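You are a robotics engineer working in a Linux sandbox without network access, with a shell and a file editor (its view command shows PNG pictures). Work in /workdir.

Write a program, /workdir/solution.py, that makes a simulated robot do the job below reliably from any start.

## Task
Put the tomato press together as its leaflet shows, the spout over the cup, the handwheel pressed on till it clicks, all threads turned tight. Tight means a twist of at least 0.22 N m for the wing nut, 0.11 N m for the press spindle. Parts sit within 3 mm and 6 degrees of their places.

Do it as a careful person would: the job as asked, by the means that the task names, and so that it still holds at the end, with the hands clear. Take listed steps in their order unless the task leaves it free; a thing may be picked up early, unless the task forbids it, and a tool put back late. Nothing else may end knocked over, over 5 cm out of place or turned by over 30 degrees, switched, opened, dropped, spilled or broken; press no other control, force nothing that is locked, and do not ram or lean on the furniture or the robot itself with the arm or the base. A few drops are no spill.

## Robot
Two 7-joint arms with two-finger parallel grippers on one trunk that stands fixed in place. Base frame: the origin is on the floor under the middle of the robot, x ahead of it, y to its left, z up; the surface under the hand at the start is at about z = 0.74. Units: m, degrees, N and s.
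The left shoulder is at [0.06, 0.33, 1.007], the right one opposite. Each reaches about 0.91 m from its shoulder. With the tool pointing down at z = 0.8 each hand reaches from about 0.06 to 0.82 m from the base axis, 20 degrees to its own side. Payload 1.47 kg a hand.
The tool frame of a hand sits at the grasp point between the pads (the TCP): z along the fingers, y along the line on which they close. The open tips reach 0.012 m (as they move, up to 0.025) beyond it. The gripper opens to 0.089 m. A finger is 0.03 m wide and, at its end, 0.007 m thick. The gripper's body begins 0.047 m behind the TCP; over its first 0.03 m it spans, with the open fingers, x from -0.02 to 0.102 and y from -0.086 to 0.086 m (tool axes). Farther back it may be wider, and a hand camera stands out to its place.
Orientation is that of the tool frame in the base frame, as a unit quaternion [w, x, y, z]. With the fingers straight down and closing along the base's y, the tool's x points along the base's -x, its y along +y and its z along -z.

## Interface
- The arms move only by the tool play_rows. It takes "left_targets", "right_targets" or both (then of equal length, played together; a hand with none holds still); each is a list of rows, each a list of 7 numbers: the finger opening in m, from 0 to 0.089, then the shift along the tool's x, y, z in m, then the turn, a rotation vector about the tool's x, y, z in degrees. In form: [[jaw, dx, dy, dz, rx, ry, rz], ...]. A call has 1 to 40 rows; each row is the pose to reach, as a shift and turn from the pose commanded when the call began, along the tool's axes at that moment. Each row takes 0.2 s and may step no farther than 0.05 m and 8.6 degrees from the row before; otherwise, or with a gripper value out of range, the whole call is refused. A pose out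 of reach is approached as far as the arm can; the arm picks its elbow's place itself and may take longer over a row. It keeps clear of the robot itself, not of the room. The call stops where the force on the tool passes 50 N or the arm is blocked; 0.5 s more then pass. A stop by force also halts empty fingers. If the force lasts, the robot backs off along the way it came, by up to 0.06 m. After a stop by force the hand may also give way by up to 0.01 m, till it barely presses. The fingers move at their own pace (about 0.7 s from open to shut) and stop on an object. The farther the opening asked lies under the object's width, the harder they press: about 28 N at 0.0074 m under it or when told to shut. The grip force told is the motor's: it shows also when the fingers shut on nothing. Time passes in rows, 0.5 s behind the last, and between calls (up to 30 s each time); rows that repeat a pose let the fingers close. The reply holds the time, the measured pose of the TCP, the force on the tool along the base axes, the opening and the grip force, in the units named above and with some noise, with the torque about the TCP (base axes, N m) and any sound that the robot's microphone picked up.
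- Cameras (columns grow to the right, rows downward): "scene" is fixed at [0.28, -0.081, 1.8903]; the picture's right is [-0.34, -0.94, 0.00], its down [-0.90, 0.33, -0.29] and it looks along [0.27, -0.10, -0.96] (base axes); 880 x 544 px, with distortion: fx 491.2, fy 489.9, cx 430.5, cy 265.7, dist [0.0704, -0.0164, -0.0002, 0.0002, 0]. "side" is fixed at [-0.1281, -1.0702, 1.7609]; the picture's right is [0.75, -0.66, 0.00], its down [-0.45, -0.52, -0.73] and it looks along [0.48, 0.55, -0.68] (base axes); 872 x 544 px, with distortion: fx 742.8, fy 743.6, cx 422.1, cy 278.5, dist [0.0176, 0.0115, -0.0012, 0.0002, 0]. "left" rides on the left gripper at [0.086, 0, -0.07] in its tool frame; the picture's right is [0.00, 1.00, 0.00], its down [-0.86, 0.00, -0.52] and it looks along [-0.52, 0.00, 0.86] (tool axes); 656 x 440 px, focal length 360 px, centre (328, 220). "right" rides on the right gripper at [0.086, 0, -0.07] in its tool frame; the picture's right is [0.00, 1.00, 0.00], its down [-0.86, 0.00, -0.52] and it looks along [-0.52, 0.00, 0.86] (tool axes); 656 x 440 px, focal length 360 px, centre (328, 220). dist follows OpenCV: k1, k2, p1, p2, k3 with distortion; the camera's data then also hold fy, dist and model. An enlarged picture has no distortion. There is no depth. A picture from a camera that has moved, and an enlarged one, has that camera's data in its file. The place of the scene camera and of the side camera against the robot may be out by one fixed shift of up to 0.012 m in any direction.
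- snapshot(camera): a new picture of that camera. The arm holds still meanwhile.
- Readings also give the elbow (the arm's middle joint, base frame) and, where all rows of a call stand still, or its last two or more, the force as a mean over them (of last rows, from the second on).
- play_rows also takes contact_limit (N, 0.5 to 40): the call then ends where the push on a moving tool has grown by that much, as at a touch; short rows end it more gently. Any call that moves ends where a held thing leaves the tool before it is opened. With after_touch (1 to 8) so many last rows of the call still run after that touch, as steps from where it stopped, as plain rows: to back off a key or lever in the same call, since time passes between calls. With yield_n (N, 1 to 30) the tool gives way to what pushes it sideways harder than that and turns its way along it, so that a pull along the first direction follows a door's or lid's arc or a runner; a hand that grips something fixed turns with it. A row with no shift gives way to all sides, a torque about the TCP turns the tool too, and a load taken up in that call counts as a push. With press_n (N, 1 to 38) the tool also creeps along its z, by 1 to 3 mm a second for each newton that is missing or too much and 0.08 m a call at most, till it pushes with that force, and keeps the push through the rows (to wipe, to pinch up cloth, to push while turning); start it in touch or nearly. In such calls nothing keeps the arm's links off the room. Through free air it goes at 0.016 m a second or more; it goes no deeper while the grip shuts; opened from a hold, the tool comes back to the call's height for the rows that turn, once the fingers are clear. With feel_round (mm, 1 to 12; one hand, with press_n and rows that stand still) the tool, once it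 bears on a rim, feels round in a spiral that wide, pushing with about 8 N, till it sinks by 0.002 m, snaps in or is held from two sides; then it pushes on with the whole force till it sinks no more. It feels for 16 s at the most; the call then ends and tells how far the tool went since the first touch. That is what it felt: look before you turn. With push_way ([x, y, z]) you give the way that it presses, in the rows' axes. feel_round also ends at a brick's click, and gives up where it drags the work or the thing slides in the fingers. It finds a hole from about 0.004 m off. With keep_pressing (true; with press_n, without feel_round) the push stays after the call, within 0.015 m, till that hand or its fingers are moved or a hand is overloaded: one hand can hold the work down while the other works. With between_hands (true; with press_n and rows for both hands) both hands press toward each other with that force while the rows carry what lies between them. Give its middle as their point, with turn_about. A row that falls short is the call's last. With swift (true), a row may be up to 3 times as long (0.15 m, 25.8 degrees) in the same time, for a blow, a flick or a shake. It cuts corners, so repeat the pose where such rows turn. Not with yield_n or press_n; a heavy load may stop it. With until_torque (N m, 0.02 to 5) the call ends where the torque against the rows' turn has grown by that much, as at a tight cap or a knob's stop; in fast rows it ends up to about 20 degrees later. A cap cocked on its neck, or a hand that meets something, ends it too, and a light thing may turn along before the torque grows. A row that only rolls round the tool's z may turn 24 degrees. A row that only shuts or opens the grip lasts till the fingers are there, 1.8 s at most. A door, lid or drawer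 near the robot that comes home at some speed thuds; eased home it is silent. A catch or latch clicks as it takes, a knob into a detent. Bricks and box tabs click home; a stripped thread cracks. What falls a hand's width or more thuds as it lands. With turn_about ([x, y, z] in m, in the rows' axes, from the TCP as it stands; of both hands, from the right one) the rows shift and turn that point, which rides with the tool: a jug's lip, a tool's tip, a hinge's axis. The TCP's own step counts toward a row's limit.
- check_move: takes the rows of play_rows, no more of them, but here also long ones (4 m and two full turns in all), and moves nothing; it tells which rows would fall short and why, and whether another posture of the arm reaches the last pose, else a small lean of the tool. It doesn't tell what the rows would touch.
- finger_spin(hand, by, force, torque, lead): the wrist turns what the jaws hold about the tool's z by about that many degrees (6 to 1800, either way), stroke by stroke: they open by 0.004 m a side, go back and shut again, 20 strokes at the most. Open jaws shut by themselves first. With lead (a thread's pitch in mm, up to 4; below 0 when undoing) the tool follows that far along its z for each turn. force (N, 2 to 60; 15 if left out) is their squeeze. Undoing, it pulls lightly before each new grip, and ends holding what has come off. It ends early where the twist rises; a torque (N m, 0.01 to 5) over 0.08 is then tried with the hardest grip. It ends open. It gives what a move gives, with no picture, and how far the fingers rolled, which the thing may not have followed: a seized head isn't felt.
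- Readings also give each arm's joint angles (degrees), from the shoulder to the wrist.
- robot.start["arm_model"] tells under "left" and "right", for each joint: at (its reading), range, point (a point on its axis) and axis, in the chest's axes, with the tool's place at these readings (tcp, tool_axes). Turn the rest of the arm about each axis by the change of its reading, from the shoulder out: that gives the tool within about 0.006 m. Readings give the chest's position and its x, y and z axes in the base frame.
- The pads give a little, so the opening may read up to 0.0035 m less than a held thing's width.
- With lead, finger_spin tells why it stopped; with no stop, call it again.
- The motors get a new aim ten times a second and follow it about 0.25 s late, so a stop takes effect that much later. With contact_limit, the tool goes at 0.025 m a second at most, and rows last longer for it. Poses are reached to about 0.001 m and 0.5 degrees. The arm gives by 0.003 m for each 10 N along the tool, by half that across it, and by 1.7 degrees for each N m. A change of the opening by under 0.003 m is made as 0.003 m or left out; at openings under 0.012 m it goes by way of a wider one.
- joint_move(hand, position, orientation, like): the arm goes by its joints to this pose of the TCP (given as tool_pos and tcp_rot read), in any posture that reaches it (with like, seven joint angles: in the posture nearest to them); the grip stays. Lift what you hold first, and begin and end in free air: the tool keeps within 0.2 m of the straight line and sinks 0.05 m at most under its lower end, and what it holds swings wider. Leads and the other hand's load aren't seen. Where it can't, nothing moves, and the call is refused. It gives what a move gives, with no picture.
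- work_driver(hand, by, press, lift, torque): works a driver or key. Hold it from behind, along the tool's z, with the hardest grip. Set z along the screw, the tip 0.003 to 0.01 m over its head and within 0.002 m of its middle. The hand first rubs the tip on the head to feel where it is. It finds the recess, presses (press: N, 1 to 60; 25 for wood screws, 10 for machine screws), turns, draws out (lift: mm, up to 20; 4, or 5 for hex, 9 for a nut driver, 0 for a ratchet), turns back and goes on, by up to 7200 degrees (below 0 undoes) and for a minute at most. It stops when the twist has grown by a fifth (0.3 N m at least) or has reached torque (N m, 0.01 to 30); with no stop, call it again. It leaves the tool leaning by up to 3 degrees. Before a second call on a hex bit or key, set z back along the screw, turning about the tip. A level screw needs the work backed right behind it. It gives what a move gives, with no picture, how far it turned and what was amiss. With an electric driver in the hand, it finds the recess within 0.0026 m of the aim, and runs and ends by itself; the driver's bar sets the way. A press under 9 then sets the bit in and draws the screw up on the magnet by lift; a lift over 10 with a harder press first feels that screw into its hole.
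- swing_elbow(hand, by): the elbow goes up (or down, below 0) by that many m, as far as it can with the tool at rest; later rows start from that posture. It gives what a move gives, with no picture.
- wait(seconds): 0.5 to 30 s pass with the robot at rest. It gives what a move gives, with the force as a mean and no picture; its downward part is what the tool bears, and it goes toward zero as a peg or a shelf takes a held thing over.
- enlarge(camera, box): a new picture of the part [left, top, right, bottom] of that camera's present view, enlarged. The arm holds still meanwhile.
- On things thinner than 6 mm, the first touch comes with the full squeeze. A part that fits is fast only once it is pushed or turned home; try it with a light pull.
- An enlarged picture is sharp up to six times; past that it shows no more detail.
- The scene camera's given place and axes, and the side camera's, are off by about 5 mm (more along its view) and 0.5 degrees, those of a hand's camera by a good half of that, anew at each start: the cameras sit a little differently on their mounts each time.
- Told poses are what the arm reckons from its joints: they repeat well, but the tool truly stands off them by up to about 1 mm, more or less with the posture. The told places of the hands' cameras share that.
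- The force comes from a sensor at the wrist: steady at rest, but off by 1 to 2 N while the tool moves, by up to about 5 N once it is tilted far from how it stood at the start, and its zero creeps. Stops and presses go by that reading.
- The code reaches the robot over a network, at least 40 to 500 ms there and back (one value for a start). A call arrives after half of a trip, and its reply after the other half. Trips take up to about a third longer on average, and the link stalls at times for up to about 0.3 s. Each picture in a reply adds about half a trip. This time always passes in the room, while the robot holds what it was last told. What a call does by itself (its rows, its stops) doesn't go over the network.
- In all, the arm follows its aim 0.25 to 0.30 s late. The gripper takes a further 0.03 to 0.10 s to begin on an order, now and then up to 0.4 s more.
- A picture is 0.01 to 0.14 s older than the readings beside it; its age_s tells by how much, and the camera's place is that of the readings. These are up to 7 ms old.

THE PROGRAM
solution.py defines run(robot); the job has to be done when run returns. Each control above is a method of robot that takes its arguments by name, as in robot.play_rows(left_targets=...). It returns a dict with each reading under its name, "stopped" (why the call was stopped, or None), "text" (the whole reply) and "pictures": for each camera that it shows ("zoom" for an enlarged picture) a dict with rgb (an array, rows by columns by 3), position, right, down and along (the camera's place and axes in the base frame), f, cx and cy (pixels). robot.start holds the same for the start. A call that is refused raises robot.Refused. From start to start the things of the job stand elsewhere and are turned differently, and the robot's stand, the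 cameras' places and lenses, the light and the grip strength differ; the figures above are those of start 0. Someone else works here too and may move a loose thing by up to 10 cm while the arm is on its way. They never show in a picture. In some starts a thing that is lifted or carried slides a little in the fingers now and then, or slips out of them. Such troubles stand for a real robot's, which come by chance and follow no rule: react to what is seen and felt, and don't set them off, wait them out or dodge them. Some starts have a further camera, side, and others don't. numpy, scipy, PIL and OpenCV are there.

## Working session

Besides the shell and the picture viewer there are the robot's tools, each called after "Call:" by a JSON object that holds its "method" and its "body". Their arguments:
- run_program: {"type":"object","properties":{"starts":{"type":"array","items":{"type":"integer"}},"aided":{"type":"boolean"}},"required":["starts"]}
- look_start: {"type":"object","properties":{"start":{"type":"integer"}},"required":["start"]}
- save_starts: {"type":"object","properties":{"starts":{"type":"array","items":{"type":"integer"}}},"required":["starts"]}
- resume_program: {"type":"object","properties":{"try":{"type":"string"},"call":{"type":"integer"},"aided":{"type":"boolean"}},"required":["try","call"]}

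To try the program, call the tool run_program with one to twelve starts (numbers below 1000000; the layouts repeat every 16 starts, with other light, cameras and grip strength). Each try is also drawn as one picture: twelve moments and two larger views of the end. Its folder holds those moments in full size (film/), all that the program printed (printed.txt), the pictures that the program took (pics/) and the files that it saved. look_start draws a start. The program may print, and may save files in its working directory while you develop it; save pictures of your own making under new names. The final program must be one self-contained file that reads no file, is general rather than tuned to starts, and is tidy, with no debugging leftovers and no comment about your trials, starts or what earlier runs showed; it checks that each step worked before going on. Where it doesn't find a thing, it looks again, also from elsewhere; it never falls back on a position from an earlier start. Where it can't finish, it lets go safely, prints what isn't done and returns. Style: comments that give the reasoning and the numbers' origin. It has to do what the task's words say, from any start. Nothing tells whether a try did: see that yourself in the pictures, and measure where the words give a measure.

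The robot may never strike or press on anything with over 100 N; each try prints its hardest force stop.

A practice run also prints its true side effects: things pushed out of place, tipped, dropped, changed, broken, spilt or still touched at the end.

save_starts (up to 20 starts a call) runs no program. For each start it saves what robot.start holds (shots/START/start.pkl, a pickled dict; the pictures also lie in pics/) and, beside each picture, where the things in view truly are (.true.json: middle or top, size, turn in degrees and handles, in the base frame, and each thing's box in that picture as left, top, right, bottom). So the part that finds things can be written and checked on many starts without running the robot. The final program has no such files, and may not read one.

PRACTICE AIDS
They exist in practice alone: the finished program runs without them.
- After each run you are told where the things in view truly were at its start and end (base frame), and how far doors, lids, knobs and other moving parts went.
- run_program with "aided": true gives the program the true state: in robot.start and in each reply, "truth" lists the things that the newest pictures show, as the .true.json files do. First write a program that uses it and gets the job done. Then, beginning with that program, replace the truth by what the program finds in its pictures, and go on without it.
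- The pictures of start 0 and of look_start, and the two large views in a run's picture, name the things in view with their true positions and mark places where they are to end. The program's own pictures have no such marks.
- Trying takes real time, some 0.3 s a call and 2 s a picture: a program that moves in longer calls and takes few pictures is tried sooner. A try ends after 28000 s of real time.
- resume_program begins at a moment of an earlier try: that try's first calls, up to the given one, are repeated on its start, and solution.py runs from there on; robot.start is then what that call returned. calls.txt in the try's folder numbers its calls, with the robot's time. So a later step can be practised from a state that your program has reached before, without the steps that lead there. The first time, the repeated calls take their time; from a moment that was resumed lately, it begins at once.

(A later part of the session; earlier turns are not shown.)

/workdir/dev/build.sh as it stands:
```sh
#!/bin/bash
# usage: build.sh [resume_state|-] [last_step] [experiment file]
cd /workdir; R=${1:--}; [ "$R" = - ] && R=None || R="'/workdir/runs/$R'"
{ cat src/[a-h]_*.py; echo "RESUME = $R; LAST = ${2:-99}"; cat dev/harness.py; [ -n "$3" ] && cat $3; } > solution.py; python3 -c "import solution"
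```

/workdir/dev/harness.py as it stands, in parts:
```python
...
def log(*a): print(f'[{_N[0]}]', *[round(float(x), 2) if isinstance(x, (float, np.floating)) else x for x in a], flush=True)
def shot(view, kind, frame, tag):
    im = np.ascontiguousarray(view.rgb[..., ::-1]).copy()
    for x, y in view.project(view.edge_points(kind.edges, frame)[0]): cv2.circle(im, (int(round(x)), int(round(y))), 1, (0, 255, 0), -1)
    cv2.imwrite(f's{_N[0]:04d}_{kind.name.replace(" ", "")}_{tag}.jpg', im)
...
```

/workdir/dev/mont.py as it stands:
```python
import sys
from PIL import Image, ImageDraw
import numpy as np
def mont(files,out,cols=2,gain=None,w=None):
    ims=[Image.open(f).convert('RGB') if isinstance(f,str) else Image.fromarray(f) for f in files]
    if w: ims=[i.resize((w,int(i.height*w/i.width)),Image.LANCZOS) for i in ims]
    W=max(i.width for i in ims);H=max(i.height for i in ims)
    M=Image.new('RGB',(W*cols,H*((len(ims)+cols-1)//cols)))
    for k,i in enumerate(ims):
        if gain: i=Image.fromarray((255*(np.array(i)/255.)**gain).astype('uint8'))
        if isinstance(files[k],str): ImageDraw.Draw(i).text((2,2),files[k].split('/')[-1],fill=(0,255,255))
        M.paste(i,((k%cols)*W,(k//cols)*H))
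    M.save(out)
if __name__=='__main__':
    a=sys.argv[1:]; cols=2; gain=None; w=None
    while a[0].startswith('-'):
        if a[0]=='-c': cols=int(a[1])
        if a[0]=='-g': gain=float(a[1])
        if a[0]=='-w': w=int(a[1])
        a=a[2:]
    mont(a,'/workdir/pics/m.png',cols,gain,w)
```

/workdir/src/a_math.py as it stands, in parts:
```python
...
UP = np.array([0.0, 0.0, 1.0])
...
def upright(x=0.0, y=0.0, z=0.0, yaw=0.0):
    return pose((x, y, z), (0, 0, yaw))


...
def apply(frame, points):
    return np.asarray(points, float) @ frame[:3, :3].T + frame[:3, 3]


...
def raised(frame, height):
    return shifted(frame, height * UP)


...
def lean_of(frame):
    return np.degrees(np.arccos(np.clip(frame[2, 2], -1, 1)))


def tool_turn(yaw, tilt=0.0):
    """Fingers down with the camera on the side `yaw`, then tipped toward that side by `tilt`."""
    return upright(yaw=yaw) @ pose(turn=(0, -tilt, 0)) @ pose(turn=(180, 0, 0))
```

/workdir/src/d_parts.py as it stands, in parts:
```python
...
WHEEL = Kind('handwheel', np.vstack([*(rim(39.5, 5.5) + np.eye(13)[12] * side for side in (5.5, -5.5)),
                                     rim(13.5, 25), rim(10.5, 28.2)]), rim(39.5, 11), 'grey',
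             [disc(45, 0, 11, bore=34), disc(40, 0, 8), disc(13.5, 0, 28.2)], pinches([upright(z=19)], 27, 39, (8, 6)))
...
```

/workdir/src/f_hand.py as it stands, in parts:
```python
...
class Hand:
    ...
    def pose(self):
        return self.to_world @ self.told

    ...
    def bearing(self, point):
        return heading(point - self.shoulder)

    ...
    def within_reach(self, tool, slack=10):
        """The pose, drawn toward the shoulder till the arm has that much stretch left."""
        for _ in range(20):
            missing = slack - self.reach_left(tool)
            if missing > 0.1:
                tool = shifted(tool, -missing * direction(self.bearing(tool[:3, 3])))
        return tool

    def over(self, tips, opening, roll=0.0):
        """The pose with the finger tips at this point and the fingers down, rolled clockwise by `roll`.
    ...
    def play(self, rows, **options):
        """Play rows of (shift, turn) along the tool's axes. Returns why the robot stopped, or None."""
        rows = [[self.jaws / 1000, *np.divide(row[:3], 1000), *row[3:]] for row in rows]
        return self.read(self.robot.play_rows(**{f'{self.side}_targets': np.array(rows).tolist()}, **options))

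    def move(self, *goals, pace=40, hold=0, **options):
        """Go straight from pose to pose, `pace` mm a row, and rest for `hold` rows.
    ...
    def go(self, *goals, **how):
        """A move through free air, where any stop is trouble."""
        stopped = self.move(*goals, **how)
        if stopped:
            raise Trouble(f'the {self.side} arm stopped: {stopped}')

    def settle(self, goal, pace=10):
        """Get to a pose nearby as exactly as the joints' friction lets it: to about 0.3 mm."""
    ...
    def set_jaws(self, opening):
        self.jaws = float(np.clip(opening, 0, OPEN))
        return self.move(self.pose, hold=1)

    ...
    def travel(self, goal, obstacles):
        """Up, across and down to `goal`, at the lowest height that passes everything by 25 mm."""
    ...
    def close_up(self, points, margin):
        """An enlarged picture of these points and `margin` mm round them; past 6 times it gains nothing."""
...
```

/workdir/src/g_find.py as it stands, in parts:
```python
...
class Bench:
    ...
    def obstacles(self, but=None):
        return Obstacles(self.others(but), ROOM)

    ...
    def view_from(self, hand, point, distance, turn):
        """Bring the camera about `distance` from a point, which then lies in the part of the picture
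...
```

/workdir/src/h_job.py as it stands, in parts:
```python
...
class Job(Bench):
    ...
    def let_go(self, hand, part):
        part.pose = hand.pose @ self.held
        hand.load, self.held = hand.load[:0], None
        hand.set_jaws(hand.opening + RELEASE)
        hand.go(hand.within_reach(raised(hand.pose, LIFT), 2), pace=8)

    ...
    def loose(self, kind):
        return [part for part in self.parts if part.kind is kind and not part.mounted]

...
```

```bash
cd /workdir
cat > dev/x4.py <<'EOF'
def rep(h, tag):
    t = h.reply['text'].split('chest axes')[-1].split('\n', 1)
    log(tag, 'pos', (h.pose @ HELD[0])[:3, 3].round(2), 'F', h.force.round(1), 'T', h.torque.round(3), 'w', round(h.opening, 1), t[1].replace('\n', ' ')[:200] if len(t) > 1 else '', [k for k in h.reply if not k.startswith(('left', 'right', 'chest'))], [l for l in h.reply['text'].split('\n') if 'sound' in l or 'click' in l or 'heard' in l])
HELD = [None]
def experiment(job, robot, st):
    h = job.hands[1]; HELD[0] = job.held
    down = -h.pose[2, :3]
    for k in range(14):
        h.play([(*(down * 0.5), 0, 0, 0), (*(down * 1.0), 0, 0, 0), (*(down * 1.0), 0, 0, 0)]); rep(h, f'press {k}')
        if h.force[2] > 38: break
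    for k in range(14):
        h.play([(*(-down * 1.0), 0, 0, 0), (*(-down * 2.0), 0, 0, 0), (*(-down * 2.0), 0, 0, 0)]); rep(h, f'pull {k}')
        if h.force[2] < -6: break
    log(h.reply['text'])
    h.set_jaws(40); h.go(raised(h.pose, 30))
    job.view_from(h, np.array([0, 0, 240.]), 200, tool_turn(h.bearing(np.zeros(3)), 100))
    shot(h.close_up(apply(upright(z=238.5), WHEEL.edges[:, :3]), 25), WHEEL, upright(z=238.5), 'side')
EOF
dev/build.sh 019_start7/state_end.pkl 99 dev/x4.py
```

```text
(no output)
```

Call:
{"method": "resume_program", "body": {"try": "019_start7", "call": 966}}

```text
start 7: the program ran to its end; ended at 1748 s after 33 calls; force stops 0; side effects: none; picture: runs/020_start7/film.png
truly, at the start (base frame, m): juice cup middle [0.51, 0.262, 0.77], turned -22.0 degrees; seed sieve middle [0.731, 0.445, 0.75], turned 144.0 degrees; juice pan middle [0.733, 0.267, 0.751], turned -86.0 degrees; drain tray middle [0.486, 0.47, 0.749], turned -180.0 degrees; press basket middle [0.568, -0.186, 0.776], turned -97.0 degrees; pressing plate middle [0.766, -0.182, 0.781], turned -98.0 degrees; thrust pad middle [0.724, -0.454, 0.749], turned -57.0 degrees; spacer tube middle [0.648, -0.306, 0.814], turned -83.0 degrees; washer middle [0.578, -0.314, 0.772], turned -83.0 degrees; spacer tube middle [0.704, -0.299, 0.814], turned -83.0 degrees; washer middle [0.584, -0.367, 0.772], turned -83.0 degrees; crossbeam middle [0.809, 0.02, 0.748], turned -90.0 degrees; wing nut middle [0.663, -0.181, 0.751], turned -52.0 degrees; wing nut middle [0.62, -0.458, 0.751], turned -92.0 degrees; press spindle middle [0.433, -0.308, 0.753], turned 179.0 degrees; handwheel middle [0.871, -0.336, 0.754], turned 166.0 degrees
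truly, at the end (base frame, m): juice cup middle [0.564, 0.015, 0.782], turned -37.0 degrees; seed sieve middle [0.564, 0.015, 0.806], turned 42.0 degrees; juice pan middle [0.657, 0.014, 0.831], turned -90.0 degrees; drain tray middle [0.67, 0.014, 0.833], turned 134.0 degrees; press basket middle [0.67, 0.015, 0.864], turned -52.0 degrees; pressing plate middle [0.67, 0.015, 0.869], turned -83.0 degrees; thrust pad middle [0.67, 0.015, 0.913], turned -57.0 degrees; spacer tube middle [0.67, -0.078, 0.876], turned -68.0 degrees; washer middle [0.67, 0.109, 0.945], turned -53.0 degrees; spacer tube middle [0.671, 0.109, 0.876], turned -53.0 degrees; washer middle [0.67, -0.078, 0.945], turned -66.0 degrees; crossbeam middle [0.67, 0.015, 0.936], turned -90.0 degrees; wing nut middle [0.67, 0.109, 0.957], turned -150.0 degrees; wing nut middle [0.67, -0.079, 0.957], turned 47.0 degrees; press spindle middle [0.67, 0.015, 0.957], turned -51.0 degrees; handwheel middle [0.67, 0.015, 0.994], turned -162.0 degrees
```

```bash
cd /workdir; cut -c1-250 runs/020_start7/log.txt
```

```text
[967] press 0 pos [  0.12   0.13 239.7 ] F [-0.5  0.8  3.8] T [ 0.02  0.01 -0.06] w 26.7  ['stopped', 'text', 't', 'pictures'] []
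[968] press 1 pos [ -0.11   0.05 239.7 ] F [0.3 0.8 5.1] T [ 0.01  0.03 -0.07] w 26.7  ['stopped', 'text', 't', 'pictures'] []
[969] press 2 pos [  0.19   0.05 239.6 ] F [-1.   0.5  6.1] T [ 0.02  0.06 -0.06] w 26.7  ['stopped', 'text', 't', 'pictures'] []
[970] press 3 pos [  0.14   0.14 239.6 ] F [-0.1  0.7  7.1] T [ 0.01  0.07 -0.07] w 26.7  ['stopped', 'text', 't', 'pictures'] []
[971] press 4 pos [  0.04   0.14 239.6 ] F [-0.2  0.8  8. ] T [-0.02  0.08 -0.09] w 26.7  ['stopped', 'text', 't', 'pictures'] []
[972] press 5 pos [  0.34   0.14 239.6 ] F [-1.8  0.5  9.2] T [-0.04  0.1  -0.09] w 26.7  ['stopped', 'text', 't', 'pictures'] []
[973] press 6 pos [  0.31   0.16 239.6 ] F [-0.9  0.5 10.2] T [-0.04  0.13 -0.08] w 26.7  ['stopped', 'text', 't', 'pictures'] []
[974] press 7 pos [  0.31   0.06 239.6 ] F [-1.   0.3 11.1] T [-0.04  0.15 -0.07] w 26.7  ['stopped', 'text', 't', 'pictures'] []
[975] press 8 pos [  0.41   0.09 239.5 ] F [-1.3  0.3 12. ] T [-0.05  0.16 -0.07] w 26.7  ['stopped', 'text', 't', 'pictures'] []
[976] press 9 pos [  0.51   0.09 239.5 ] F [-1.9  0.1 13.2] T [-0.05  0.15 -0.08] w 26.7  ['stopped', 'text', 't', 'pictures'] []
[977] press 10 pos [  0.58   0.1  239.49] F [-2.2  0.1 14.3] T [-0.08  0.16 -0.08] w 26.7  ['stopped', 'text', 't', 'pictures'] []
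[978] press 11 pos [  0.58   0.1  239.49] F [-2.6  0.  15.3] T [-0.09  0.19 -0.08] w 26.7  ['stopped', 'text', 't', 'pictures'] []
[979] press 12 pos [  0.58   0.1  239.49] F [-3.  -0.1 16.3] T [-0.08  0.18 -0.08] w 26.7  ['stopped', 'text', 't', 'pictures'] []
[980] press 13 pos [  0.58   0.1  239.49] F [-3.4 -0.1 17.1] T [-0.1   0.18 -0.08] w 26.7  ['stopped', 'text', 't', 'pictures'] []
[981] pull 0 pos [  0.58   0.1  239.49] F [-2.8 -0.1 15.2] T [-0.06  0.12 -0.08] w 26.7  ['stopped', 'text', 't', 'pictures'] []
[982] pull 1 pos [  0.58   0.1  239.49] F [-2.2  0.1 12.8] T [ 0.    0.06 -0.07] w 26.7  ['stopped', 'text', 't', 'pictures'] []
[983] pull 2 pos [  0.58   0.1  239.49] F [-1.6  0.5 10.8] T [-0.02  0.   -0.09] w 26.7  ['stopped', 'text', 't', 'pictures'] []
[984] pull 3 pos [  0.58   0.1  239.59] F [-0.7  0.8  8.5] T [-0.01 -0.03 -0.08] w 26.7  ['stopped', 'text', 't', 'pictures'] []
[985] pull 4 pos [  0.41   0.09 239.6 ] F [-0.2  0.7  6.6] T [ 0.05 -0.08 -0.07] w 26.7  ['stopped', 'text', 't', 'pictures'] []
[986] pull 5 pos [  0.23   0.01 239.6 ] F [0.  0.9 5.7] T [ 0.01 -0.07 -0.07] w 26.7  ['stopped', 'text', 't', 'pictures'] []
[987] pull 6 pos [ -0.02  -0.1  239.7 ] F [-0.7  0.7  3. ] T [-0.03 -0.04 -0.07] w 26.7  ['stopped', 'text', 't', 'pictures'] []
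[988] pull 7 pos [ -0.04  -0.11 239.8 ] F [-0.1  0.9  2.9] T [-0.06 -0.04 -0.08] w 26.7  ['stopped', 'text', 't', 'pictures'] []
[989] pull 8 pos [ -0.31  -0.23 240.11] F [-0.4  0.9 -0.3] T [-0.14 -0.04 -0.08] w 26.7  ['stopped', 'text', 't', 'pictures'] []
[990] pull 9 pos [ -0.21  -0.23 242.91] F [-0.5  0.8 -0.7] T [-0.09 -0.08 -0.08] w 26.7  ['stopped', 'text', 't', 'pictures'] []
[991] pull 10 pos [ -0.31  -0.23 244.71] F [-0.2  0.9 -0.3] T [-0.12 -0.01 -0.06] w 26.7  ['stopped', 'text', 't', 'pictures'] []
[992] pull 11 pos [ -0.11  -0.13 247.01] F [-0.4  1.  -0.4] T [-0.14 -0.05 -0.09] w 26.7  ['stopped', 'text', 't', 'pictures'] []
[993] pull 12 pos [ -0.41  -0.13 248.91] F [-0.2  0.9 -0.6] T [-0.11 -0.04 -0.07] w 26.7  ['stopped', 'text', 't', 'pictures'] []
[994] pull 13 pos [ -0.31  -0.03 250.81] F [-0.2  1.  -0.6] T [-0.13 -0.04 -0.08] w 26.7  ['stopped', 'text', 't', 'pictures'] []
[994] t: 1738.7
left_tool_pos: [0.2493, 0.5601, 1.0997]
left_tcp_rot: [0.0, 0.906, 0.423, -0.001]
left_ft_force: [-0.5, 0.6, -0.4]
left_ft_torque: [-0.11, -0.11, 0.01]
left_width: 0.0887
left_gripper_force: 0.0
left_joint angles: [-18.2, -38.1, -21.3, 125.6, -13.0, 90.6, 14.6]
left_elbow: [-0.081, 0.304, 1.268]
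right_tool_pos: [0.6704, 0.0161, 1.0295]
right_tcp_rot: [-0.066, 0.934, 0.251, 0.247]
right_ft_force: [-0.2, 1.0, -0.6]
right_ft_torque: [-0.13, -0.04, -0.08]
right_width: 0.0267
right_gripper_force: 27.4
right_joint angles: [61.6, 29.5, -41.4, 85.7, 28.7, 43.6, -17.1]
right_elbow: [0.175, -0.1891, 1.243]
right joints allow a turn about the tool's z of: [210.0, -170.0]
chest position: [-0.0001, 0.0, 1.0071]
chest axes: [[1.0, 0.0, 0.0], [0.0, 1.0, 0.0], [0.0, 0.0, 1.0]]
[997]   travel right [-97. -55. 212.] top 370 lack 0 miss [ 0.3 -0.1 -0.9] slack 315 elbow 422/408 armroom 41 q7 -13
```

```bash
cd /workdir
cat > dev/x4.py <<'EOF'
def rep(h, tag):
    t = h.reply['text'].split('chest axes')[-1].split('\n', 1)
    log(tag, 'pos', (h.pose)[:3, 3].round(2), 'F', h.force.round(1), 'T', h.torque.round(3), 'w', round(h.opening, 1), t[1].replace('\n', ' ')[:300] if len(t) > 1 else '', [k for k in h.reply if not k.startswith(('left', 'right', 'chest'))], [l for l in h.reply['text'].split('\n') if 'sound' in l or 'click' in l or 'heard' in l])
def experiment(job, robot, st):
    h = job.hands[1]
    part = job.loose(WHEEL)[0]
    job.let_go(h, part)
    top = np.array([0, 0, 239.7 + 28.2])
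    h.set_jaws(0)
    h.travel(h.over(top + 10 * UP, 0), job.obstacles()); h.settle(h.over(top + 4 * UP, 0)); rep(h, 'over'); log(180 - lean_of(h.pose))
    h.move(h.over(top - 3 * UP, 0), pace=1.2, contact_limit=3); rep(h, 'touch')
    for f in (10, 15, 20, 25, 30, 34, 38):
        h.play([np.zeros(6)] * 12, press_n=f); rep(h, f'press {f}')
    h.go(h.within_reach(raised(h.pose, 40), 3), pace=8); rep(h, 'up')
    h.go(h.over(top + 20 * UP, 0), hold=2); rep(h, 'up')
    job.view_from(h, np.array([0, 0, 240.]), 200, tool_turn(h.bearing(np.zeros(3)), 100))
    shot(h.close_up(apply(upright(z=238.5), WHEEL.edges[:, :3]), 25), WHEEL, upright(z=238.5), 'side')
EOF
dev/build.sh 019_start7/state_end.pkl 99 dev/x4.py
```

```text
(no output)
```

Call:
{"method": "resume_program", "body": {"try": "019_start7", "call": 966}}

```text
start 7: the program ran to its end; ended at 1746 s after 20 calls; force stops 0; side effects: none; picture: runs/021_start7/film.png
truly, at the start (base frame, m): juice cup middle [0.51, 0.262, 0.77], turned -22.0 degrees; seed sieve middle [0.731, 0.445, 0.75], turned 144.0 degrees; juice pan middle [0.733, 0.267, 0.751], turned -86.0 degrees; drain tray middle [0.486, 0.47, 0.749], turned -180.0 degrees; press basket middle [0.568, -0.186, 0.776], turned -97.0 degrees; pressing plate middle [0.766, -0.182, 0.781], turned -98.0 degrees; thrust pad middle [0.724, -0.454, 0.749], turned -57.0 degrees; spacer tube middle [0.648, -0.306, 0.814], turned -83.0 degrees; washer middle [0.578, -0.314, 0.772], turned -83.0 degrees; spacer tube middle [0.704, -0.299, 0.814], turned -83.0 degrees; washer middle [0.584, -0.367, 0.772], turned -83.0 degrees; crossbeam middle [0.809, 0.02, 0.748], turned -90.0 degrees; wing nut middle [0.663, -0.181, 0.751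], turned -52.0 degrees; wing nut middle [0.62, -0.458, 0.751], turned -92.0 degrees; press spindle middle [0.433, -0.308, 0.753], turned 179.0 degrees; handwheel middle [0.871, -0.336, 0.754], turned 166.0 degrees
truly, at the end (base frame, m): juice cup middle [0.564, 0.015, 0.782], turned -37.0 degrees; seed sieve middle [0.564, 0.015, 0.806], turned 42.0 degrees; juice pan middle [0.657, 0.014, 0.831], turned -90.0 degrees; drain tray middle [0.67, 0.014, 0.833], turned 134.0 degrees; press basket middle [0.67, 0.015, 0.864], turned -52.0 degrees; pressing plate middle [0.67, 0.015, 0.869], turned -83.0 degrees; thrust pad middle [0.67, 0.015, 0.913], turned -57.0 degrees; spacer tube middle [0.67, -0.078, 0.876], turned -68.0 degrees; washer middle [0.67, 0.109, 0.945], turned -53.0 degrees; spacer tube middle [0.671, 0.109, 0.876], turned -53.0 degrees; washer middle [0.67, -0.078, 0.945], turned -66.0 degrees; crossbeam middle [0.67, 0.015, 0.936], turned -90.0 degrees; wing nut middle [0.67, 0.109, 0.957], turned -150.0 degrees; wing nut middle [0.67, -0.079, 0.957], turned 47.0 degrees; press spindle middle [0.67, 0.015, 0.957], turned -51.0 degrees; handwheel middle [0.67, 0.015, 0.992], turned -162.0 degrees
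```

```bash
cd /workdir; cut -c1-350 runs/021_start7/log.txt; python3 dev/mont.py runs/020_start7/s*side.jpg runs/021_start7/s*side.jpg
```

```text
[970]   travel right [ -3.  -2. 302.] top 337 lack 0 miss [-0.3 -0.1  0.6] slack 7 elbow 426/432 armroom 234 q7 -9
[973] over pos [ -2.41  -2.32 296.05] F [-0.4  0.6  0.3] T [-0.11 -0.04 -0.03] w 0.0  ['stopped', 'text', 't', 'pictures'] []
[973] 8.51
[974] touch pos [ -2.51  -1.22 292.75] F [-0.2  0.6  0.9] T [-0.11  0.02 -0.02] w 0.0 stopped in row 5 (right hand): the force on the tool changed by as much as was asked; the commanded pose now lies on the row's line, as far along as the tool got ['stopped', 'text', 't', 'stopped in row 5 (right hand)', 'pictures'] []
[975] press 10 pos [ -2.31  -1.32 292.55] F [-1.2 -0.5  9.9] T [-0.2   0.1  -0.03] w 0.0  ['stopped', 'text', 't', 'pictures'] []
[976] press 15 pos [ -2.31  -1.32 292.55] F [-3.4 -1.4 15.3] T [-0.23  0.17 -0.03] w 0.0  ['stopped', 'text', 't', 'pictures'] []
[977] press 20 pos [ -2.41  -1.32 292.45] F [-4.3 -2.1 19.7] T [-0.27  0.2  -0.02] w 0.0  ['stopped', 'text', 't', 'pictures'] []
[978] press 25 pos [ -2.31  -1.32 292.35] F [-7.8 -4.  24.4] T [-0.35  0.3  -0.03] w 0.0  ['stopped', 'text', 't', 'pictures'] []
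[979] press 30 pos [ -2.41  -1.32 292.35] F [-8.  -4.5 28.8] T [-0.37  0.37 -0.03] w 0.0  ['stopped', 'text', 't', 'pictures'] []
[980] press 34 pos [ -2.31  -1.32 292.25] F [-10.9  -5.3  33.5] T [-0.39  0.45 -0.04] w 0.0  ['stopped', 'text', 't', 'pictures'] []
[981] press 38 pos [ -2.81  -1.72 291.35] F [-12.6  -6.7  36.2] T [-0.42  0.45 -0.03] w 0.0 heard: snap ['stopped', 'text', 't', 'heard', 'pictures'] ['heard: snap']
[982] up pos [ -6.41  -3.83 299.95] F [-0.1  0.5  0.4] T [-0.07  0.01 -0.02] w 0.0  ['stopped', 'text', 't', 'pictures'] []
[983] up pos [ -3.01  -1.52 312.25] F [-0.4  0.7  0.2] T [-0.11 -0.06 -0.02] w 0.0  ['stopped', 'text', 't', 'pictures'] []
[984]   travel right [-97. -55. 212.] top 337 lack 0 miss [ 0.5 -0.3 -0.1] slack 315 elbow 424/408 armroom 44 q7 -10
```

View /workdir/pics/m.png

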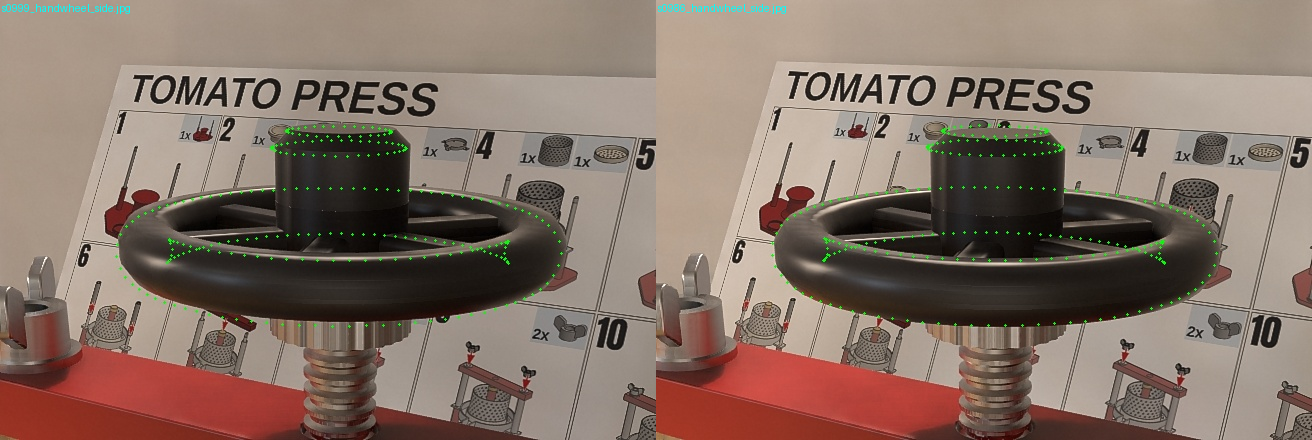

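```bash
cd /workdir
for r in 013_start0 015_start0 015_start12; do tail -7 runs/$r/log.txt | cut -c1-260; tail -4 runs/$r/calls.txt | cut -c1-400; echo; done
```

```text
[126]   share 0.83 camera off [-0.93  0.25 -0.68]
[128]   travel right [-285.  227.   72.] top 113 lack 0 miss [-0.4  0.1 -0.6] slack 298 elbow 479/552 q7 -34
[130]   low look share 0.83 shift [0.1 0.4 0. ]
[138]   gripped 56.2 (want 58) miss [ 0.1 -0.   0.2] force [-0.3 -0.4  0.1]
[141]   held share 0.69 x [ 0.   0.   0.  -1.6 -0.  -1.4] width 56.2 F [-0.3 -0.6 -0.1]
[142] EXC the right arm stopped: stopped in row 9 (right hand): the held thing left the tool; the commanded pose is now the measured one
[142] STATE end call 142 t 69/220 cpu 37 real 188
139 216.0 s play_rows
140 217.1 s play_rows
141 217.1 s enlarge
142 219.5 s play_rows

[504]   seen wing nut moved by [-0.9 -0.4  0. ]
[504]   share 0.93 camera off [-0.92 -0.01 -0.22]
[506]   travel right [-231.   -0.   64.] top 109 lack 0 miss [ 0.2 -0.2  0.6] slack 378 elbow 562/564 armroom 189 q7 24
[508]   low look share 0.93 shift [ 0.8 -0.2  0. ]
[516]   gripped 19.4 (want 20) miss [ 1.  -0.  -0.1] force [-0.5 -1.  -0.1]
[517] EXC the right arm stopped: stopped in row 7 (right hand): the held thing left the tool; the commanded pose is now the measured one
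[517] STATE end call 517 t 623/830 cpu 56 real 640
514 825.7 s play_rows
515 826.9 s play_rows
516 828.7 s play_rows
517 830.5 s play_rows

[188]   seen tray moved by [0.  0.3 0. ]
[188]   share 0.68 camera off [-0.43  0.75 -0.25]
[190]   travel left [-133.  378.   66.] top 108 lack 0 miss [ 0.1  0.3 -0.6] slack 216 elbow 524/524 armroom 213 q7 0
[192]   low look share 0.60 shift [ 0.7 -0.2  0. ]
[200]   gripped 5.1 (want 4.6) miss [ 0.  -0.  -0.4] force [-0.6 -0.4  0.8]
[201] EXC the left arm stopped: stopped in row 7 (left hand): the held thing left the tool; the commanded pose is now the measured one
[201] STATE end call 201 t 314/154 cpu 47 real 270
198 309.8 s play_rows
199 311.0 s play_rows
200 312.2 s play_rows
201 314.0 s play_rows
```

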